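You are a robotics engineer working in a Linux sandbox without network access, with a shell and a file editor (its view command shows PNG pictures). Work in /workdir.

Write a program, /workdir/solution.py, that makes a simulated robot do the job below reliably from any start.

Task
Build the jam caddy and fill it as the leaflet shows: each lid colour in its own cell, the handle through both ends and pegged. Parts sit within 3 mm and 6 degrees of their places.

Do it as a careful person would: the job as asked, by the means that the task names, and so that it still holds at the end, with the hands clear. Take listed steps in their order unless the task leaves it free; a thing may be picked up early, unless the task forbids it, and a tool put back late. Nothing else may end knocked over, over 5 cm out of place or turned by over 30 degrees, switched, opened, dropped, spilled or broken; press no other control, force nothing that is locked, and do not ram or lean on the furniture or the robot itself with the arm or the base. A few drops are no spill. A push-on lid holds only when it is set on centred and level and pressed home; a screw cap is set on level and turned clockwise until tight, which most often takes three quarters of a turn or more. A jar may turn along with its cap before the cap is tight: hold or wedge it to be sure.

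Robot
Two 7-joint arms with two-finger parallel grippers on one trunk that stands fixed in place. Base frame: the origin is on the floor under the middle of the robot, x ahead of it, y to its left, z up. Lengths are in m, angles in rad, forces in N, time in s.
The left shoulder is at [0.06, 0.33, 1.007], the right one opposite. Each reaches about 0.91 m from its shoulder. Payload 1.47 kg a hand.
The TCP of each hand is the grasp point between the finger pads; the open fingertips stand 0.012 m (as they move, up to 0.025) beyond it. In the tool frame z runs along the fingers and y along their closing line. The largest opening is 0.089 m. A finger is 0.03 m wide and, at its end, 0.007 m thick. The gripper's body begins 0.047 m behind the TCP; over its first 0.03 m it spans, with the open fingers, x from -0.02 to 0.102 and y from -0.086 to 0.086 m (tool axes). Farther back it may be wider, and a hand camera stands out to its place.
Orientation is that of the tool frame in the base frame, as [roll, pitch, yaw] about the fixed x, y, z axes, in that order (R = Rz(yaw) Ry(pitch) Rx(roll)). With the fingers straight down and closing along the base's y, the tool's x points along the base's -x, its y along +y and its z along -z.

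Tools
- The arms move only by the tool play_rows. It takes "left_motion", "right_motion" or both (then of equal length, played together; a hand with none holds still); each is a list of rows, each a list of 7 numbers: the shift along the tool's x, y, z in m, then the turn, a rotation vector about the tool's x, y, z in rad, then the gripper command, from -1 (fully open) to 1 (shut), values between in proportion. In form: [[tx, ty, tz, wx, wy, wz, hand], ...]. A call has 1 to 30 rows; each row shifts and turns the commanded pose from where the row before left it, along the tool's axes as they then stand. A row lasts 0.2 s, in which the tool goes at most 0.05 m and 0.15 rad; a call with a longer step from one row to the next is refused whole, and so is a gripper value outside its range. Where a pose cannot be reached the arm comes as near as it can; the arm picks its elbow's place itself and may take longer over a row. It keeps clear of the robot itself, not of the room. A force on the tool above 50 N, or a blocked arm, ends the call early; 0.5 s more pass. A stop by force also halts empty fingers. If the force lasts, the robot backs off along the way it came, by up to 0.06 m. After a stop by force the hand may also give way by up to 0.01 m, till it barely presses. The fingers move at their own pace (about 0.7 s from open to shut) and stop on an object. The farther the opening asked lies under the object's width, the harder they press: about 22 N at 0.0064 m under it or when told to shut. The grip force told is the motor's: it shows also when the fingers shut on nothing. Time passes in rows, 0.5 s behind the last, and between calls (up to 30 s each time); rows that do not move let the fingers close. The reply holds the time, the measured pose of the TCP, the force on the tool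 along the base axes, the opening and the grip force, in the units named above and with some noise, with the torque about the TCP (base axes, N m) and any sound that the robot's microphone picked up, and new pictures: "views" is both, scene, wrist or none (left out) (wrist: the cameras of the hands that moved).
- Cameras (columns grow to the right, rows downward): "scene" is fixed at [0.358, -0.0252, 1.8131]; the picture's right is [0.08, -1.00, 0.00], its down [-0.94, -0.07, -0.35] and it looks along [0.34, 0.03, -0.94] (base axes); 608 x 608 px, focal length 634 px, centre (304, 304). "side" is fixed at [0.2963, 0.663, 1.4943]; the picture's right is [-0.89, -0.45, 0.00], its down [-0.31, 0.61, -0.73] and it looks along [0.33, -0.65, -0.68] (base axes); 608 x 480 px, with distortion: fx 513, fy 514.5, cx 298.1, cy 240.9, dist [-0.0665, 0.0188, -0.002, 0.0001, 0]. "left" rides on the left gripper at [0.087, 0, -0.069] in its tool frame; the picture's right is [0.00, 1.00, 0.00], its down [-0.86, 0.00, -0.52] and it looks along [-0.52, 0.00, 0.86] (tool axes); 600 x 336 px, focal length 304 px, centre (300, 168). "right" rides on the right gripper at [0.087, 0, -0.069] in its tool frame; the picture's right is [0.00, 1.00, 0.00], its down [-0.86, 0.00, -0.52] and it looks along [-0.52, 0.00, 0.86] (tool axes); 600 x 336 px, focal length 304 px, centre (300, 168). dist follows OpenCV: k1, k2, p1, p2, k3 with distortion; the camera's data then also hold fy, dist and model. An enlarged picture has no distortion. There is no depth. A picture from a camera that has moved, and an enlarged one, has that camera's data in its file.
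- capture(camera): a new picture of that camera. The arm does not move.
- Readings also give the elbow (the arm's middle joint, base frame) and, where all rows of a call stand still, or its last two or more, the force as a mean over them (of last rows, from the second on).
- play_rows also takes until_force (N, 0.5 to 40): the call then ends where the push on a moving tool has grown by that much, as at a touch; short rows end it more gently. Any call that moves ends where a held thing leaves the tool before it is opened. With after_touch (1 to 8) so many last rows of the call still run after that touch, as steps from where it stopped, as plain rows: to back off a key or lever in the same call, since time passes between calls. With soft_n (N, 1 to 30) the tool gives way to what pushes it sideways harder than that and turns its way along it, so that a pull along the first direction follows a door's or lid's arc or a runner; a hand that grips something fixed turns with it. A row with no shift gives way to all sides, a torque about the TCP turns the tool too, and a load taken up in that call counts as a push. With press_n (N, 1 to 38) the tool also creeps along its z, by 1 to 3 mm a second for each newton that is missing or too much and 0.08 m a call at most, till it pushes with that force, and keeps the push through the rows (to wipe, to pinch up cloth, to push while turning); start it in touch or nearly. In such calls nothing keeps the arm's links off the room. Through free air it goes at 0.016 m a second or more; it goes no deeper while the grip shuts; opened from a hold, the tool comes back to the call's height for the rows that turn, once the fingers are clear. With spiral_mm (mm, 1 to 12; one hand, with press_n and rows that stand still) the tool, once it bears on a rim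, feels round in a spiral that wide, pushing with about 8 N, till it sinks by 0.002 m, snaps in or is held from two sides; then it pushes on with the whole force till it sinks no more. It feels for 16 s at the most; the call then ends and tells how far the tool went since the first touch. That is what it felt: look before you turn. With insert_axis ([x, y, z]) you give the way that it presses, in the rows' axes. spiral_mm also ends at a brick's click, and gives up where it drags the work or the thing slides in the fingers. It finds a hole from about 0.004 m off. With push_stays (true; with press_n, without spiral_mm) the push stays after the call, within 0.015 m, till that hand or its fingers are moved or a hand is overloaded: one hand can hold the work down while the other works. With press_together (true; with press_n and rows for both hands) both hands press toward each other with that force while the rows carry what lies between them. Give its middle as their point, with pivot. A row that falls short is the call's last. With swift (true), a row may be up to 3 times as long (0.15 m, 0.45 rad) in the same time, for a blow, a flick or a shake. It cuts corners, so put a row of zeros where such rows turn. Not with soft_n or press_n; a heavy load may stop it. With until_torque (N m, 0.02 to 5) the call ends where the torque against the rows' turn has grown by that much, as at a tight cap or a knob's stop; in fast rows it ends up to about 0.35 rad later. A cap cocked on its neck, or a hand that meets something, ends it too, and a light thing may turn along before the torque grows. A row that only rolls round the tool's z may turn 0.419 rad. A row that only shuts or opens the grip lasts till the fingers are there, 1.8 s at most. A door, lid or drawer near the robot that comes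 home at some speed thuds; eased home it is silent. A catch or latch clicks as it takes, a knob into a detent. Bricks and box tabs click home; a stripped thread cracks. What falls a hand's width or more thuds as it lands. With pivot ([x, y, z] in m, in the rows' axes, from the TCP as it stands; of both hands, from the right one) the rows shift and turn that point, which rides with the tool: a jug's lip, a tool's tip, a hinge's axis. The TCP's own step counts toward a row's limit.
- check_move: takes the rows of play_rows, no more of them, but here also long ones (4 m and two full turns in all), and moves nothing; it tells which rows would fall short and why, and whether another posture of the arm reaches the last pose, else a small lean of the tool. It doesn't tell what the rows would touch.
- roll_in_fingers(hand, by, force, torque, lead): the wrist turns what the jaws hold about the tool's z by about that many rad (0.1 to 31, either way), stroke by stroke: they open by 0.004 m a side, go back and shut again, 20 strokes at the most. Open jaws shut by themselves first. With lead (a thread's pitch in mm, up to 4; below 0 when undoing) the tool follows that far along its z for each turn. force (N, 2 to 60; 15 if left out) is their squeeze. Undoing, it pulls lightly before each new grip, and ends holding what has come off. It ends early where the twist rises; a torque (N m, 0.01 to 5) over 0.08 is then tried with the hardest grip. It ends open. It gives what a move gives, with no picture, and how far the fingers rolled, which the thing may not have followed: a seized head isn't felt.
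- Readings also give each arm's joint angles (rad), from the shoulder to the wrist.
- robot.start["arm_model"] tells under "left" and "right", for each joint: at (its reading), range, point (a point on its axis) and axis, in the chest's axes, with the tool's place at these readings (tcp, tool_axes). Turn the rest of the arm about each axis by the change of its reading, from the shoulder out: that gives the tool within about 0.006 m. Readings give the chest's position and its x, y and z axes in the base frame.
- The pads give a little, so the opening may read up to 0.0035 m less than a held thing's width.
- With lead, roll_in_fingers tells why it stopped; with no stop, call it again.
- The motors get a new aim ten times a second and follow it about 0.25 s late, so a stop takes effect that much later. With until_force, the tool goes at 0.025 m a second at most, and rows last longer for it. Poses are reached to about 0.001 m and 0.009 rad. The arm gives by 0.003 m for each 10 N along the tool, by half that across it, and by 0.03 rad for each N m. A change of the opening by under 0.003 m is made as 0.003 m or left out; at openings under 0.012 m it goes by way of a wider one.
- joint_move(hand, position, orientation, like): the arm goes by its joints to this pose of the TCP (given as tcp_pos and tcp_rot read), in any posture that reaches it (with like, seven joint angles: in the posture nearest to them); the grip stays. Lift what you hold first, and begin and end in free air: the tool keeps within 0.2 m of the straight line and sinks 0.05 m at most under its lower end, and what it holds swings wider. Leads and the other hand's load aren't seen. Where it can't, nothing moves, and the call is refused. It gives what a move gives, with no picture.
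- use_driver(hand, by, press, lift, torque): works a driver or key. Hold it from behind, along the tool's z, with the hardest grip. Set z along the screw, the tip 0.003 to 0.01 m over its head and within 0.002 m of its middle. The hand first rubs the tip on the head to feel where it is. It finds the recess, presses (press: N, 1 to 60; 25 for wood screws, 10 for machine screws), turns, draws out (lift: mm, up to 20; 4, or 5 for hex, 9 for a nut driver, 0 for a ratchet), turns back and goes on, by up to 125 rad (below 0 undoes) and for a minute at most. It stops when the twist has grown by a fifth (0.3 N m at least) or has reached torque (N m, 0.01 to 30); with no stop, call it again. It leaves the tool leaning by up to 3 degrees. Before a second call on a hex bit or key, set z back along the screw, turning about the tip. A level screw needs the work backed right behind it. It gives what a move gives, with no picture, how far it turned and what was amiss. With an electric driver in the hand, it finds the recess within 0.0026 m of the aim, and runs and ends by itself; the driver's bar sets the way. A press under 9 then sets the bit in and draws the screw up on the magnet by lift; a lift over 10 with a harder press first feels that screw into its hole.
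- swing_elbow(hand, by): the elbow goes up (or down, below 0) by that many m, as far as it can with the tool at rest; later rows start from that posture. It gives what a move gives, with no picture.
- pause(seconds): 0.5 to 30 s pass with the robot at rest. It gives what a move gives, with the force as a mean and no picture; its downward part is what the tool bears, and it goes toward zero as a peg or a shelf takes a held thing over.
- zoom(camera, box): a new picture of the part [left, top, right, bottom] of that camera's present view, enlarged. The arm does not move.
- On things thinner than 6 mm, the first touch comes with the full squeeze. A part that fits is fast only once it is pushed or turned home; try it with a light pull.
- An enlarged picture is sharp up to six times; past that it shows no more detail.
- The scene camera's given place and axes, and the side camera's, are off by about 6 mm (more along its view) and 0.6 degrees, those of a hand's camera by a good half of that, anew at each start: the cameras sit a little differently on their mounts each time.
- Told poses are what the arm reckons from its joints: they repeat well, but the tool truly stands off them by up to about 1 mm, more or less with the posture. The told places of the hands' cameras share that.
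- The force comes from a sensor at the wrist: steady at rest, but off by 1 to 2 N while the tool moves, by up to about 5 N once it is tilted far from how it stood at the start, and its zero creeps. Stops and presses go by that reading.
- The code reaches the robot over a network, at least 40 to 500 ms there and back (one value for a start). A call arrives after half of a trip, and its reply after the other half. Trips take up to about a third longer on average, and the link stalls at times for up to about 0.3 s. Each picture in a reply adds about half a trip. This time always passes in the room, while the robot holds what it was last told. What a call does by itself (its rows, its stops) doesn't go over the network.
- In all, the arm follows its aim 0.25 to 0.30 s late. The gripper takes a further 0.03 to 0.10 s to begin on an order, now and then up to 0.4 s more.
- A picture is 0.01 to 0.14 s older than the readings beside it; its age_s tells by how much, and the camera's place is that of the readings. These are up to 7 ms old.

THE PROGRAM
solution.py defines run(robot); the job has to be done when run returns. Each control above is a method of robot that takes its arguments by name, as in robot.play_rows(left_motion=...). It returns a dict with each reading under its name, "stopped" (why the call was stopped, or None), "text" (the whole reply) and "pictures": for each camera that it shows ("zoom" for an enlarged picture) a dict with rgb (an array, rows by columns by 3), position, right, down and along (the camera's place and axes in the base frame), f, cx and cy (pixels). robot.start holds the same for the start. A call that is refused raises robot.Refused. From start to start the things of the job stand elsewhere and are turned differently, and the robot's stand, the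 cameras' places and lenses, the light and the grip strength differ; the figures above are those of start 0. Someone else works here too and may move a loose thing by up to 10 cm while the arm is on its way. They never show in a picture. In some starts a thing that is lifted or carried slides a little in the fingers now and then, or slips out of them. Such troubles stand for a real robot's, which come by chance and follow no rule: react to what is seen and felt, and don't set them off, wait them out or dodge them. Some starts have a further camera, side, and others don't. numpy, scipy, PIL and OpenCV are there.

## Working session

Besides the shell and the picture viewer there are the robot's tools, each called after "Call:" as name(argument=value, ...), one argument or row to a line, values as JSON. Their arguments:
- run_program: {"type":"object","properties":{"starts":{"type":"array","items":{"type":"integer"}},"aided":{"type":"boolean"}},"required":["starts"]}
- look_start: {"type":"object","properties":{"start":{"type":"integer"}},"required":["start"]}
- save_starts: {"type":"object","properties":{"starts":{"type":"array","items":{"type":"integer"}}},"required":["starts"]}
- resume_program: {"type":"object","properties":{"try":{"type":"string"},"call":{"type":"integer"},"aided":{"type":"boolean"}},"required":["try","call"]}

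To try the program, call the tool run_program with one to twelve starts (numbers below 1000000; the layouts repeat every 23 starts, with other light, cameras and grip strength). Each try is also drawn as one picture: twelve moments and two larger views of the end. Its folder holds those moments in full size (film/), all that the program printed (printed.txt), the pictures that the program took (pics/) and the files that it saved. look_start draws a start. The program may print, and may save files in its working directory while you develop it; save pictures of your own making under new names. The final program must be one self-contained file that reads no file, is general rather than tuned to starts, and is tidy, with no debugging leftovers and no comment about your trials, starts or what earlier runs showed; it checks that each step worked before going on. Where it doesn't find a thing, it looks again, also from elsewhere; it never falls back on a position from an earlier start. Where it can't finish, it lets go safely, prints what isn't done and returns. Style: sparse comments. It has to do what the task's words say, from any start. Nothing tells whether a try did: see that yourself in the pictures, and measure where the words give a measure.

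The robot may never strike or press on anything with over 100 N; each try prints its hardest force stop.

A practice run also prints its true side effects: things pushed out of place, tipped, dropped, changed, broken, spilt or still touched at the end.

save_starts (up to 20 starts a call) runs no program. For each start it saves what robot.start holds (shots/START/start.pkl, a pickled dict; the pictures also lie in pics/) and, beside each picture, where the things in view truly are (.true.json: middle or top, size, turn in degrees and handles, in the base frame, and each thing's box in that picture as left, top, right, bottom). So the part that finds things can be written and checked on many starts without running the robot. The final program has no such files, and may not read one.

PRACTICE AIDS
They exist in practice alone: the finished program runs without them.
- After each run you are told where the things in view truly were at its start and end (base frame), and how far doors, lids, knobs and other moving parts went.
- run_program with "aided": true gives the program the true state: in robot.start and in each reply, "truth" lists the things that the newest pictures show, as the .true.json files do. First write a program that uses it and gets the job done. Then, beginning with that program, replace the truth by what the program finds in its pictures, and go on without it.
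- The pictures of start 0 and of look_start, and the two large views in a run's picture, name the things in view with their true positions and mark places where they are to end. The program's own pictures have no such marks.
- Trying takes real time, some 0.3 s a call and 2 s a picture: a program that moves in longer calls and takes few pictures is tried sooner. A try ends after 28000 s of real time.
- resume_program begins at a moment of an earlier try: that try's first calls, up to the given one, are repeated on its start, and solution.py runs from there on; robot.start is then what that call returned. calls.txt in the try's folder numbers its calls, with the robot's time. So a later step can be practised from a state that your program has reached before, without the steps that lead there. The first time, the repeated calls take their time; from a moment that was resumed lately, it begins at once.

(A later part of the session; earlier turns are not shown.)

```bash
    return [turn(z=a) for a in range(0, 360, 15 if kind in ROUND else 180)]


def cheapest(options):
    return min(options, key=lambda option: option[0], default=(np.inf,))


# ---------------------------------------------------------------- the job

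# Heights over its goal: where a thing is aimed from, and where it meets a rim.
RIMS = {"slat": (42, 38), "long divider": (42, 38), "short divider": (38, 34, 17), "jar": (44, 36), "peg": (27, 21)}
# How far short of its goal a thing is first let go.
SHORT = {"handle": (0, -18, 0), "peg": (0, 0, 10)}
NUDGES = ((1, 0), (-1, 0), (0, 1), (0, -1), (1, 1), (-1, -1), (-1, 1), (1, -1), (2, 0), (-2, 0), (0, 2), (0, -2))
TRAVEL_Z = BOARD_Z + PEAK + 25
WORKPLACE = shift(x=-180)
USELESS, IN_PLACE = 9.0, 4.0


class Job:
    def __init__(self, robot):
        self.rig = Rig(robot)
        self.hands = self.left, self.right = tuple(self.rig.hands.values())
        self.world, self.racks, self.parts = [], {}, []
        self.board = self.frame = None

    def other(self, hand):
        return self.right if hand is self.left else self.left

    def place(self, thing):
        if thing.parent is None:
            return thing.pose
        if isinstance(thing.parent, str):
            return self.rig.hands[thing.parent].pose @ thing.pose
        return self.place(thing.parent) @ thing.pose

    def attach(self, thing, parent):
        pose = self.place(thing)
        thing.pose, thing.parent = inv(self.place(parent)) @ pose if parent else pose, parent

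    def lose(self, thing):
        self.attach(thing, None)
        self.world.remove(thing)

    def misfit(self, thing):
        """How far a thing is from its goal, and the spin that brings its axes round to the goal's."""
        off = inv(self.place(thing.base) @ thing.goal) @ self.place(thing)
        spin = turn(z=-(heading(off) if thing.kind in ROUND else 180 * round(heading(off) / 180)))
        return apart(thing.shape, off @ spin, np.eye(4)), spin

    # ------------------------------------------------------------ planning

    def clearance(self, shape, T, thing):
        return min(gap(shape, T, SURROUNDINGS, self.board.pose),
                   *(gap(shape, T, o.shape, self.place(o)) for o in self.world if o is not thing))

    def strain(self, hand, T, opening, thing=None):
        """How awkward a pose of the hand is, by reach, wrist, slant and clearance."""
        cost = sum(max(0, excess) ** 2 for excess in (
            (45 - hand.spare_reach(T)) / 14, (abs(hand.wrist_turn(T)) - 95) / 24,
            (30 - hand.wrist_bend(T)) / 5, (130 - tilt(T)) / 5))
        if cost < USELESS:
            cost += (max(0, 5 - self.clearance(hand_at(opening), T, thing)) / 1.6) ** 2
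        return cost

    def ending(self, hand, thing, width, H):
        """The strain of setting the thing in with this grasp, and its goal spun to suit."""
        if thing.kind == "handle" and (hand is self.left or abs(H[1, 3]) < 80):
            return np.inf, thing.goal
        short = self.place(thing.base) @ shift(*SHORT.get(thing.kind, (0, 0, 0)))
        return cheapest((self.strain(hand, short @ thing.goal @ spin @ H, width + 8, thing), thing.goal @ spin)
                        for spin in spins(thing.kind))

    def choose(self, thing):
        """Hand, width, tool and thing in tool for the easiest pick, if possible one that suits the goal too."""
        hands = sorted(self.hands, key=lambda hand: -hand.sign * (thing.pose[1, 3] - self.frame.pose[1, 3]))
        rolls = (0,) if thing.kind in ROUND else (0, 5, -5)
        for (side, direct), hand in itertools.product(((TOP, 1), (TOP, 0), (FLANK, 0), (BOTTOM, 0)), hands):
            options = []
            for rank, (width, H) in enumerate(grasps(thing.kind, side)):
                end = self.ending(hand, thing, width, H)[0] if direct else 0
                if end < USELESS:
                    picks = [(abs(roll) / 4, thing.pose @ spin @ shift(z=6) @ turn(y=roll) @ shift(z=-6) @ H)
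                             for spin in spins(thing.kind) for roll in rolls]
                    cost, T = cheapest((extra + self.strain(hand, T, width + 16, thing) + (1 + T[2, 2]) * (not direct),
                                        T) for extra, T in picks)
                    options.append((max(cost, end) + 0.3 * min(cost, end) + 0.05 * rank, hand, width, T, inv(H)))
                    if options[-1][0] < 0.5:
                        break
            cost, *best = cheapest(options)
            if cost < USELESS + 2:
                return best
        raise Trouble(f"there is no way to take the {thing.name}")

    def meeting(self, giver, thing):
        """Where the held thing is to be for the other hand to take it, and that hand's width and grasp."""
        taker, S, options = self.other(giver), inv(thing.pose), []
        middle = shift(self.frame.pose[0, 3], self.frame.pose[1, 3], TRAVEL_Z + 70)
        for side in (TOP, FLANK):
            for width, plain in grasps(thing.kind, side):
                end = min(self.ending(taker, thing, width, plain)[0], 20) if side == TOP else 40
                for H in (spin @ plain for spin in spins(thing.kind)):
                    up = -S[:3, 2] - H[:3, 2]
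                    room = min(gap(hand_at(giver.opening + 12), S @ shift(z=-a), hand_at(width + 16), H @ shift(z=-b))
                               for a, b in ((0, 0), (0, 35), (35, 0))) if norm(up) > 1.1 else 0
                    if room > 3:
                        ahead = unit(np.cross(H[:3, 2] - S[:3, 2] + (S - H)[:3, 3] / 300, up)) * giver.sign
                        axes = np.eye(4)
                        axes[:3, :3] = ahead, np.cross(unit(up), ahead), unit(up)
                        for angle in span(45, 15):
                            M = middle @ turn(z=angle) @ axes @ shift(*-(S + H)[:3, 3] / 2)
                            cost = max(self.strain(h, M @ G, width, thing) for h, G in ((giver, S), (taker, H)))
                            if cost < USELESS:
                                options.append((cost + end + (angle / 25) ** 2 + 20 / room, M, width, H))
        if not options:
            raise Trouble(f"the {thing.name} cannot be passed to the other hand")
        return cheapest(options)[1:]

    # ------------------------------------------------------------ moving

    def above(self, hand, T):
        hang = T[2, 3] - apply(T @ hand.load.pose, hand.load.shape.corners)[:, 2].min() if hand.load else 0
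        return hand.within_reach(raised(T, max(0.0, TRAVEL_Z + max(hang, 30) - T[2, 3])))

    def travel(self, hand, T):
        """Go to T over the top of everything."""
        hand.tuck()
        if apart(hand_at(0), hand.pose, T) < 25:
            hand.move(T)
        else:
            hand.move(self.above(hand, hand.aim), self.above(hand, T), T, stride=30 if hand.load else 45)
            hand.tuck()
        if norm((hand.pose - T)[:3, 3]) > 15:
            raise Trouble(f"the {hand.side} hand does not get where it is sent")

    def park(self, hand):
        """Take the hand out of the way, and what it holds to a place over the board."""
        T = shift(400, 150 * hand.sign, 850) @ tool(180 - 90 * hand.sign)
        if hand.load:
            place = apply(self.board.pose, (-170, 270 * hand.sign, 0)) - hand.aim[:3, 3]
            self.travel(hand, self.above(hand, shift(*place) @ hand.aim))
        elif apart(hand_at(0), hand.pose, T) > 20:
            if hand.pose[0, 3] > 500:
                self.travel(hand, self.above(hand, T))
            if not hand.repose(T):
                self.travel(hand, T)

    def watch(self, hand, thing):
        """Bring the hand's camera to where it sees the other hand set the thing in."""
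        middle = self.frame.pose[:3, 3]
        aside = 70 if thing.kind == "short divider" else 120 * (thing.goal[1, 3] * hand.sign > 80)
        T = camera_at(middle + (-140, (210 + aside) * hand.sign, 275), middle + (0, aside / 2 * hand.sign, 60),
                      -70 * hand.sign)
        if apart(hand_at(0), hand.pose, T) > 20:
            self.travel(hand, T)

    # ------------------------------------------------------------ seeing

    def halves(self):
        return [self.rig.look("scene", apply(self.board.pose, box(-260, 60, -20 * s, 470 * s, 0, 40))) for s in BOTH]

    def circle(self, hand, point):
        """Pictures of a point from four sides."""
        views = []
        for yaw, lean, distance in ((90, 42, 270), (100, 0, 230), (180, 20, 200), (255, 10, 230)):
            T = tool(yaw * hand.sign, lean)
            T = shift(*(point - apply(T @ HAND_CAMERA, (0, 0, distance)))) @ T
            T = self.above(hand, T)
            while gap(hand_at(OPEN), T, SURROUNDINGS, self.board.pose) < 25:
                T = shift(*(10 * unit(np.array([550, 0]) - T[:2, 3]))) @ T
            if hand.wrist_bend(T) > 12:
                self.travel(hand, T)
                views.append(self.rig.look(hand.side))
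        return views

    def survey(self):
        """Find the board and the parts with the scene camera. Returns the parts, the pictures and the leaflet's."""
        for hand in self.hands[::-1]:
            self.park(hand)
        view = self.rig.look("scene")
        self.board = Thing("board", shift(790, 0, BOARD_Z), "cream")
        self.board.pose, _ = match(view, self.board, [], [self.board.pose], 150, span(8, 1), 3.0)
        self.world, things, halves = [self.board], [], self.halves()
        for kind, colour in PARTS:
            things.append(Thing(kind, self.board.pose @ WORKPLACE, colour))
            things[-1].pose, score = search([view] if kind == "frame" else halves, things[-1], self.world, self.board)
            if score > FOUND or kind == "frame":
                self.world.append(things[-1])
        self.frame = things[0]
        return things[1:], halves

    def read_leaflet(self):
        leaflet = apply(self.board.pose, box(50, 250, -250, 200, 0, 150))
        plan = read_plan(self.rig.look("scene", leaflet), self.board.pose)
        for y in (-100, 0):
            if not plan:
                eye, target = apply(self.board.pose, [(-110, y, 300), (110, y, 60)])
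                self.travel(self.right, self.right.within_reach(camera_at(eye, target, 220)))
                plan = read_plan(self.rig.look("right"), self.board.pose)
        if not plan:
            raise Trouble("the leaflet cannot be read")
        return plan

    def calibrate(self, hand):
        """Find how the hand's camera sits, from views of the frame."""
        views = self.circle(hand, self.frame.pose[:3, 3] + 60 * UP)
        self.frame.pose = raised(self.frame.pose, BOARD_Z - self.frame.pose[2, 3])
        free = {self.frame: (6, 6, 0.2, 0, 0, 3), self.rig.mounts[hand.side]: HAND_MOUNT}
        fit(views, [self.frame], self.world, free, COARSE)
        share, _ = fit(views, [self.frame], self.world, free | {v: OWN_VIEW for v in views})[self.frame]
        if share < 0.65:
            raise Trouble("the frame does not match its pictures")
        self.park(hand)

    def calibrate_scene(self, halves):
        """Find how the scene camera sits, and correct what it showed of the loose things."""
        frame, mount = self.frame, self.rig.mounts["scene"]
        view = self.rig.look("scene", apply(frame.pose, 1.3 * frame.shape.corners))
        error = shift(*(frame.pose - scan([view], frame, self.world, span(45, 1.5), span(45, 1.5), 0, 0, 0, 0))[:3, 3])
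        mount.pose = inv(view.told) @ error @ view.pose
        loose = [thing for thing in self.world if thing is not frame]
        for thing in loose:
            thing.pose = error @ thing.pose
        if fit([view], [frame], self.world, {mount: SCENE_MOUNT}, COARSE)[frame][0] < 0.6:
            raise Trouble("the frame does not match its picture")
        for thing in loose[1:]:
            sight(halves[int(thing.pose[1, 3] < frame.pose[1, 3])], thing, loose, 15)
        self.racks = {t: Thing("holder", t.pose, shape=HOLDERS[t.kind]) for t in loose if t.kind in HOLDERS}
        self.world += self.racks.values()

    def check_frame(self):
        """Find the frame again, and bring it back if it has been moved."""
        frame = self.frame
        view = self.rig.look("scene", apply(frame.pose, box(-180, 180, -210, 210, 0, PEAK)))
        for reach, angle in ((12, 4), (110, 30)):
            start = scan([view], frame, self.world, span(reach, 2), span(reach, 2), 0, 0, 0, span(angle, 1.5))
            if settle([view], frame, self.world, [(frame.pose, FINE), (start, COARSE)], ON_BOARD)[0] > 0.55:
                return self.draw_frame_near()
        raise Trouble("the frame is not to be seen")

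    def locate(self, thing):
        """Search for a thing that has fallen or was not seen, however it lies."""
        last = apply(thing.pose, thing.shape.middle)
        points = list(apply(self.board.pose, [(x, y, 0) for x in (-180, -20) for y in (-330, -120, 120, 330)]))
        points = [last] + sorted(points, key=lambda point: norm(point - last))
        for _ in range(len(points) + 2):
            point = np.r_[points.pop(0)[:2], BOARD_Z + 25]
            hand = self.left if point[1] > self.frame.pose[1, 3] else self.right
            views = self.circle(hand, point)
            self.park(hand)
            views.append(self.rig.look("scene", point + box(-150, 150, -150, 150, -25, 75)))
            body = carve(views, thing, self.world, point)
            if len(body) > 8 and recognise(views, thing, self.world, body):
                return self.world.append(thing)
            if len(body) > 8 and norm(body.mean(0)[:2] - point[:2]) > 50:
                points.insert(0, body.mean(0))
            if not points:
                break
        raise Trouble(f"the {thing.name} is not to be found")

    def inspect(self, hand, thing):
        """Measure the frame and a thing held over it or set in it, with three cameras."""
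        points = np.vstack([apply(self.place(t), t.shape.corners) for t in (thing, self.frame)])
        views = [self.rig.look(hand.side), self.rig.look(self.other(hand).side, points), self.rig.look("scene", points)]
        free = {self.frame: (2, 2, 0.3, 0, 0, 1.5), thing: IN_HAND if thing is hand.load else IN_CADDY}
        if thing.base is not self.frame:
            free[thing.base] = (0.5, 1, 0.5, 0.3, 1, 0.3) if thing.kind == "peg" else (0.5, 0.5, 0.1, 0, 0.5, 0.3)
        settle(views, self.frame, self.world, [(self.frame.pose, FINE), (self.frame.pose, COARSE)], free[self.frame])
        starts = [(thing.pose, FINE), (thing.pose, COARSE)]
        if thing is hand.load:
            starts.append((scan(views, thing, self.world, 0, span(21, 1.5), span(14, 2), span(14, 2), 0, 0), FINE))
        settle(views, thing, self.world, starts, free[thing])
        tally = fit(views, list(free), self.world, free | dict(zip(views, (OWN_VIEW, FAR_VIEW, FAR_VIEW))))
        if tally[self.frame][0] < 0.5:
            raise Trouble("the frame is not where it was")
        if tally[thing][0] < 0.45:
            raise Trouble(f"the {thing.name} is not where it should be")

    # ------------------------------------------------------------ taking

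    def approach(self, hand, thing, width, T, play=16):
        """Look at a loose thing from above and from near by, and pinch it. T is the tool for where it was last seen."""
        planned = thing.pose
        self.travel(hand, hand.within_reach(withdrawn(T, 75)))
        view = self.rig.look(hand.side)
        if not (sight(view, thing, self.world, 30) or sight(view, thing, self.world, 130)):
            if thing is not self.frame:
                self.lose(thing)
            raise Trouble(f"the {thing.name} is not to be seen")
        if thing.kind in ROUND:
            thing.pose = shift(*(thing.pose - planned)[:3, 3]) @ planned
        if apart(thing.shape, planned, thing.pose) > 20:
            return False
        rack = self.racks.pop(thing, None)
        if rack and norm((rack.pose - thing.pose)[:3, 3]) < 20:
            rack.pose = thing.pose
        T, seen = thing.pose @ inv(planned) @ T, thing.pose
        hand.grip(width + play)
        hand.move(hand.within_reach(withdrawn(T, 35)))
        if not sight(self.rig.look(hand.side), thing, self.world):
            hand.move(hand.within_reach(withdrawn(T, 75)))
            if not sight(self.rig.look(hand.side), thing, self.world):
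                return False
        if apart(thing.shape, seen, thing.pose) < 4 and hand.move(T, guard=6) and hand.pinch(width):
            thing.pose = seen
            return True
        hand.move(hand.within_reach(withdrawn(hand.aim, 50)), stride=15)
        return False

    def draw_frame_near(self):
        """Slide the frame to the near edge of the board, where both hands reach all of it."""
        frame, goal = self.frame, self.board.pose @ WORKPLACE
        goal = shift(*goal[:3, 3])
        for _ in range(6):
            frame.pose = frame.pose @ turn(z=180 * round(heading(frame.pose) / 180))
            if apart(frame.shape, frame.pose, goal) < 15:
                return
            _, hand, H = cheapest((-min(40, hand.spare_reach(frame.pose @ H)), hand, H)
                                  for lean in (20, 30, 40, 50) for hand in self.hands if not hand.load
                                  for H in [shift(0, 89.3 * hand.sign, PEAK) @ tool(180, lean)])
            self.park(self.other(hand))
            if self.approach(hand, frame, 7.9, frame.pose @ H, play=37):
                end = shift(*goal[:2, 3], frame.pose[2, 3])
                hand.move(*(T @ inv(frame.pose) @ hand.aim for T in (shift(0.7 * (frame.pose - end)[0, 3]) @ end, end)),
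                          stride=12)
                frame.pose = end
                hand.grip(30)
                hand.move(raised(hand.aim, 70))
                hand.grip(OPEN)
                sight(self.rig.look(hand.side), frame, self.world, 30)
        raise Trouble("the frame cannot be brought within reach")

    def take(self, thing):
        """Pick a loose thing up. Returns the hand."""
        for _ in range(5):
            hand, width, T, held = self.choose(thing)
            if hand.sign * (T[1, 3] - self.frame.pose[1, 3]) > 100:
                self.watch(self.other(hand), thing)
            else:
                self.park(self.other(hand))
            if self.approach(hand, thing, width, T):
                hand.hold(thing, held)
                if not hand.move(raised(hand.aim, 25), stride=8, guard=12):
                    self.release(hand, None)
                    raise Trouble(f"the {thing.name} is stuck")
                hand.move(hand.within_reach(raised(hand.aim, 50)), stride=20)
                return hand
        raise Trouble(f"the fingers do not get hold of the {thing.name}")

    def hand_over(self, giver, thing):
        """Pass the held thing to the other hand, which takes it from a better side. Returns that hand."""
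        taker = self.other(giver)
        M, width, H = self.meeting(giver, thing)
        self.park(taker)
        self.travel(giver, M @ inv(thing.pose))
        taker.grip(width + 16)
        self.travel(taker, M @ H @ shift(z=-90))
        views = [self.rig.look(hand.side) for hand in self.hands]
        views.append(self.rig.look("scene", apply(M, thing.shape.corners)))
        seen = scan(views, thing, self.world, span(6, 1.5), span(12, 1.5), span(6, 1.5), 0, 0, 0)
        settle(views, thing, self.world, [(thing.pose, COARSE), (seen, FINE)], 6 * (2,))
        T = self.place(thing) @ H
        taker.move(T @ shift(z=-45))
        if not (taker.move(T, guard=4) and taker.pinch(width)):
            taker.move(T @ shift(z=-90))
            self.park(taker)
            raise Trouble(f"the {thing.name} does not pass to the other hand")
        giver.load = None
        taker.hold(thing, inv(H))
        giver.grip(giver.opening + 12)
        giver.move(giver.aim @ shift(z=-90), stride=15)
        self.park(giver)
        giver.grip(OPEN)
        return taker

    def fetch(self, thing):
        """Get the thing into a hand that can set it in. Returns the hand and the goal, spun to suit."""
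        hand = self.rig.hands.get(thing.parent) or self.take(thing)
        for _ in range(4):
            cost, goal = self.ending(hand, thing, hand.width, inv(thing.pose))
            if cost < 2 * USELESS:
                self.watch(self.other(hand), thing)
                return hand, goal
            hand = self.hand_over(hand, thing)
        raise Trouble(f"the {thing.name} cannot be turned the right way up")

    # ------------------------------------------------------------ setting in

    def line_up(self, hand, thing, where, way=-UP, point=(0, 0, 0)):
        """Look and correct until the held thing stands at where(), judged at that point of it."""
        for _ in range(3):
            self.inspect(hand, thing)
            off = apart(thing.shape, self.place(thing), where())
            if off > 2.5:
                hand.move(where() @ inv(thing.pose), guard=5)
            hand.trim(where() @ inv(thing.pose), apply(thing.pose, point), way)
            if off < 4:
                break

    def ease(self, hand, way, lead):
        """Feel the held thing past a rim that lies lead ahead; where it catches, try beside."""
        start, calm, across = hand.aim, hand.feel(), np.eye(3)[np.abs(way) < 0.5]
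        nudges, aside, depth, clear = iter(NUDGES), np.zeros(3), lead + 2, 0
        path = []
        while clear < 2:
            arrived = hand.move(*path, shift(*(aside + depth * way)) @ start, stride=3, guard=3, rest=3)
            if arrived and (calm - hand.force) @ way < 0.7:
                clear, depth, path = clear + (not path), depth + 2, []
                continue
            nudge = next(nudges, None)
            if nudge is None:
                return False
            back = hand.aim if arrived else shift(*(-2 * way)) @ hand.aim
            path = [back, shift(*(nudge @ across - aside)) @ back]
            aside, clear = nudge @ across, 0
        return True

    def seat(self, hand, thing, goal):
        """Lower the held thing into its place. The long divider passes between the ends askew."""
        entry, *rims = RIMS[thing.kind]
        last, swing = SHORT.get(thing.kind, (0, 0, 0))[2], 22 * (thing.kind == "long divider")

        def over(height, angle=0.0):
            return self.place(thing.base) @ raised(goal, height) @ turn(z=angle)

        def level():
            return (inv(over(0)) @ self.place(thing))[2, 3]

        self.travel(hand, self.above(hand, over(entry, swing) @ inv(thing.pose)))
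        self.inspect(hand, thing)
        hand.move(over(110 if swing else entry + 20, swing) @ inv(thing.pose))
        hand.move(over(entry + 1, swing) @ inv(thing.pose), guard=5)
        try:
            if swing:
                self.inspect(hand, thing)
                hand.move(over(entry + 1) @ inv(thing.pose), guard=5)
            for _ in range(2):
                self.line_up(hand, thing, lambda: over(entry))
                if all(self.ease(hand, -UP, round(level() - rim)) for rim in rims):
                    hand.step(UP * (last - level() - (0 if last else 3)), stride=10, guard=6)
                    if level() < last + 2.5:
                        return
                hand.step(UP * (entry + 3 - level()), stride=10)
            raise Trouble(f"the {thing.name} does not go in")
        except Trouble:
            if hand.load:
                hand.move(*(over(entry + 3, angle) @ inv(thing.pose) for angle in (0, swing)), guard=8)
            raise

    def release(self, hand, parent):
        thing, hand.load = hand.load, None
        self.attach(thing, parent)
        hand.grip(hand.opening + 8)
        hand.move(hand.within_reach(withdrawn(hand.aim, 50)), stride=15)
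        hand.grip(OPEN)

    def thread(self, bar):
        """Pass the handle through both ends from the right. Returns the hand."""
        hand, goal = self.right, bar.goal

        def short_by(distance):
            return self.frame.pose @ shift(y=-distance) @ goal

        def to_go():
            return (inv(self.frame.pose) @ self.place(bar))[1, 3] * -1

        def push(distance, **options):
            return hand.step(self.frame.pose[:3, 1] * distance, stride=5, **options)

        hole = apply(inv(self.place(bar)) @ self.frame.pose, (0, -GABLE_OUT, HOLE_Z)) - bar.shape.middle
        if hand.load or norm(hole[::2]) > 6 or abs(hole[1]) > 119:
            hand, goal = self.fetch(bar)
            self.travel(hand, short_by(119 + GABLE_OUT + 25) @ inv(bar.pose))
            self.inspect(hand, bar)
        else:
            bar.pose = bar.pose @ self.misfit(bar)[1]
            self.take_end(bar, 95 if to_go() > 20 else 115 - to_go())
            hand.move(short_by(to_go()) @ inv(bar.pose), guard=8)
        tip = apply(inv(goal), (0, 119, HOLE_Z))
        try:
            for face in (119 + GABLE_OUT, 119 - GABLE_IN):
                for attempt in range(4):
                    if to_go() < face - 3:
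                        break
                    if attempt == 3:
                        raise Trouble("the handle does not go through")
                    hand.move(short_by(face + 6) @ inv(bar.pose), stride=10, guard=8)
                    self.line_up(hand, bar, lambda: short_by(face + 4), self.frame.pose[:3, 1], tip)
                    if self.ease(hand, self.frame.pose[:3, 1], round(to_go() - face + 2)):
                        break
                    push(to_go() - face - 6)
        except Trouble:
            if hand.load:
                push(to_go() - 119 - GABLE_OUT - 15, guard=10)
            raise
        room = -GABLE_OUT - 19 - (inv(self.frame.pose) @ hand.pose)[1, 3]
        if room < to_go():
            push(room, guard=8)
            self.release(hand, self.frame)
            self.take_end(bar, 115 - to_go())
        for _ in range(4):
            push(round(to_go()), guard=10)
            self.inspect(hand, bar)
            if abs(to_go()) < 0.7:
                break
        self.release(hand, self.frame)
        return hand

    def take_end(self, bar, offset):
        """Pinch the right end of the handle where it stands out of the frame."""
        hand = self.right
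        self.watch(self.left, bar)
        H = turn(z=180) @ grasp(16.0, -2, 115 if offset > 95 else offset, 10)
        T = self.place(bar) @ self.misfit(bar)[1] @ H
        self.travel(hand, raised(T, 40))
        hand.grip(30)
        if not (hand.move(T, guard=6) and hand.pinch(16.0)):
            self.lose(bar)
            raise Trouble("the handle's end is not between the fingers")
        hand.hold(bar, inv(hand.pose) @ self.place(bar))

    def press_home(self, hand, peg):
        """Push on the head of a peg that stands in its hole."""
        top = shift(*apply(self.place(peg.base) @ peg.goal, (0, 0, PEG_H)))
        _, T = cheapest((self.strain(hand, T, 0, peg) + abs(wrap(heading(T) - heading(hand.aim))) / 90, T)
                        for yaw in range(90, 271, 45) for T in [top @ tool(yaw, 5) @ shift(z=-tip_reach(0))])
        hand.grip(0)
        hand.move(self.above(hand, hand.aim), self.above(hand, T), raised(T, 15))
        hand.move(raised(T, -4), stride=5, guard=12)
        hand.move(hand.within_reach(raised(hand.aim, 50)), stride=15)
        hand.grip(OPEN)
        peg.pose, peg.parent = peg.goal, peg.base

    def set_in(self, thing):
        """Bring a part to its goal from wherever it is, and see that it sits there."""
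        if thing not in self.world:
            self.locate(thing)
        off = self.misfit(thing)[0] if thing.parent is None else np.inf
        if off > IN_PLACE:
            hand = self.left
            if thing.kind == "handle":
                hand = self.thread(thing)
            elif not (thing.kind == "peg" and off < 12):
                hand, goal = self.fetch(thing)
                self.seat(hand, thing, goal)
                self.release(hand, thing.base)
            if thing.kind == "peg":
                self.press_home(hand, thing)
            try:
                self.inspect(hand, thing)
                if self.misfit(thing)[0] > IN_PLACE:
                    raise Trouble(f"the {thing.name} does not sit in its place")
            except Trouble:
                self.lose(thing)
                raise
        thing.pose = thing.pose @ self.misfit(thing)[1]
        self.attach(thing, self.frame)

    # ------------------------------------------------------------ the whole

    def prepare(self):
        """Find everything, fetch the frame, and list the parts with their goals in the leaflet's order."""
        things, halves = self.survey()
        plan = self.read_leaflet()
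        self.draw_frame_near()
        for hand in sorted(self.hands, key=lambda hand: -hand.pose[0, 3]):
            self.calibrate(hand)
        self.calibrate_scene(halves)
        for thing in things:
            if thing not in self.world:
                self.locate(thing)
        things.sort(key=lambda thing: thing.pose[0, 3])
        parts = []

        def add(name, base, goal):
            thing = next(t for t in things if t.name == name and t not in parts)
            thing.base, thing.goal = base, goal
            parts.append(thing)
            return thing

        for side in BOTH:
            add("slat", self.frame, shift(side * SLAT_X, 0, FLOOR))
        spine = add("long divider", self.frame, shift(z=FLOOR))
        for side in BOTH:
            add("short divider", spine, shift(y=-side * NOTCH_Y) @ turn(z=90))
        for (row, column), colour in plan.items():
            add(f"{colour} jar", self.frame, shift((2 * row - 1) * CELL_X, (column - 1) * CELL_Y, FLOOR))
        bar = add("handle", self.frame, shift(z=HOLE_Z - 8))
        for side in BOTH:
            add("peg", bar, shift(0, side * PEG_Y, 16 - PEG_SHAFT))
        self.parts = parts

    def clear_hands(self):
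        """Note what has fallen, and take both hands up and out of the way."""
        for thing in [t for t in self.world if isinstance(t.parent, str)]:
            if self.rig.hands[thing.parent].load is not thing:
                self.lose(thing)
        for hand in sorted(self.hands, key=lambda hand: hand.pose[2, 3]):
            if not hand.load:
                hand.grip(max(hand.opening + 8, 20))
            if hand.pose[0, 3] > 500 and not hand.move(self.above(hand, hand.aim), guard=10):
                raise Trouble(f"the {hand.side} hand does not come free")
            self.park(hand)
            if not hand.load:
                hand.grip(OPEN)

    def set_down(self, hand):
        """Put what the hand holds on a free spot of the board."""
        thing = hand.load
        corners = apply(self.place(thing), thing.shape.corners)
        foot = np.r_[corners.mean(0)[:2], corners[:, 2].min()]
        spots = apply(self.board.pose, [(x, y * hand.sign, 0) for x in range(-220, 0, 20) for y in range(140, 400, 30)])
        _, T = cheapest((self.strain(hand, T, hand.opening + 8, thing)
                         + sum(max(0, 15 - gap(thing.shape, T @ thing.pose, o.shape, self.place(o)))
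                               for o in self.world if o not in (thing, self.board)), T)
                        for T in (shift(*(spot - foot)) @ hand.aim for spot in spots))
        self.travel(hand, raised(T, 30))
        hand.move(raised(T, -5), guard=4)
        self.release(hand, None)

    def insist(self, step, *arguments):
        for attempts_left in range(5, -1, -1):
            try:
                if attempts_left < 5:
                    self.clear_hands()
                    if self.parts:
                        self.check_frame()
                return step(*arguments)
            except Trouble as trouble:
                if not attempts_left:
                    raise
                print(f"Trying again: {trouble}.")

    def finish(self):
        """Leave nothing in the hands, and the hands clear."""
        for hand in self.hands:
            try:
                if hand.load:
                    self.clear_hands()
                    self.set_down(hand)
            except Trouble:
                if hand.load:
                    self.release(hand, None)
        self.clear_hands()

    def run(self):
        done = 0
        try:
            self.insist(self.prepare)
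            for part in self.parts:
                self.insist(self.set_in, part)
                done += 1
            print("The caddy is built and filled.")
        except Exception as error:
            names = [part.name for part in self.parts[done:]] or ["every part"]
            print(f"Not done, because {error}. Still to be set in: {', '.join(names)}.")
        try:
            self.finish()
        except Trouble as trouble:
            print(f"The hands are not clear: {trouble}.")


def run(robot):
    Job(robot).run()
E
```

```text
(no output)
```

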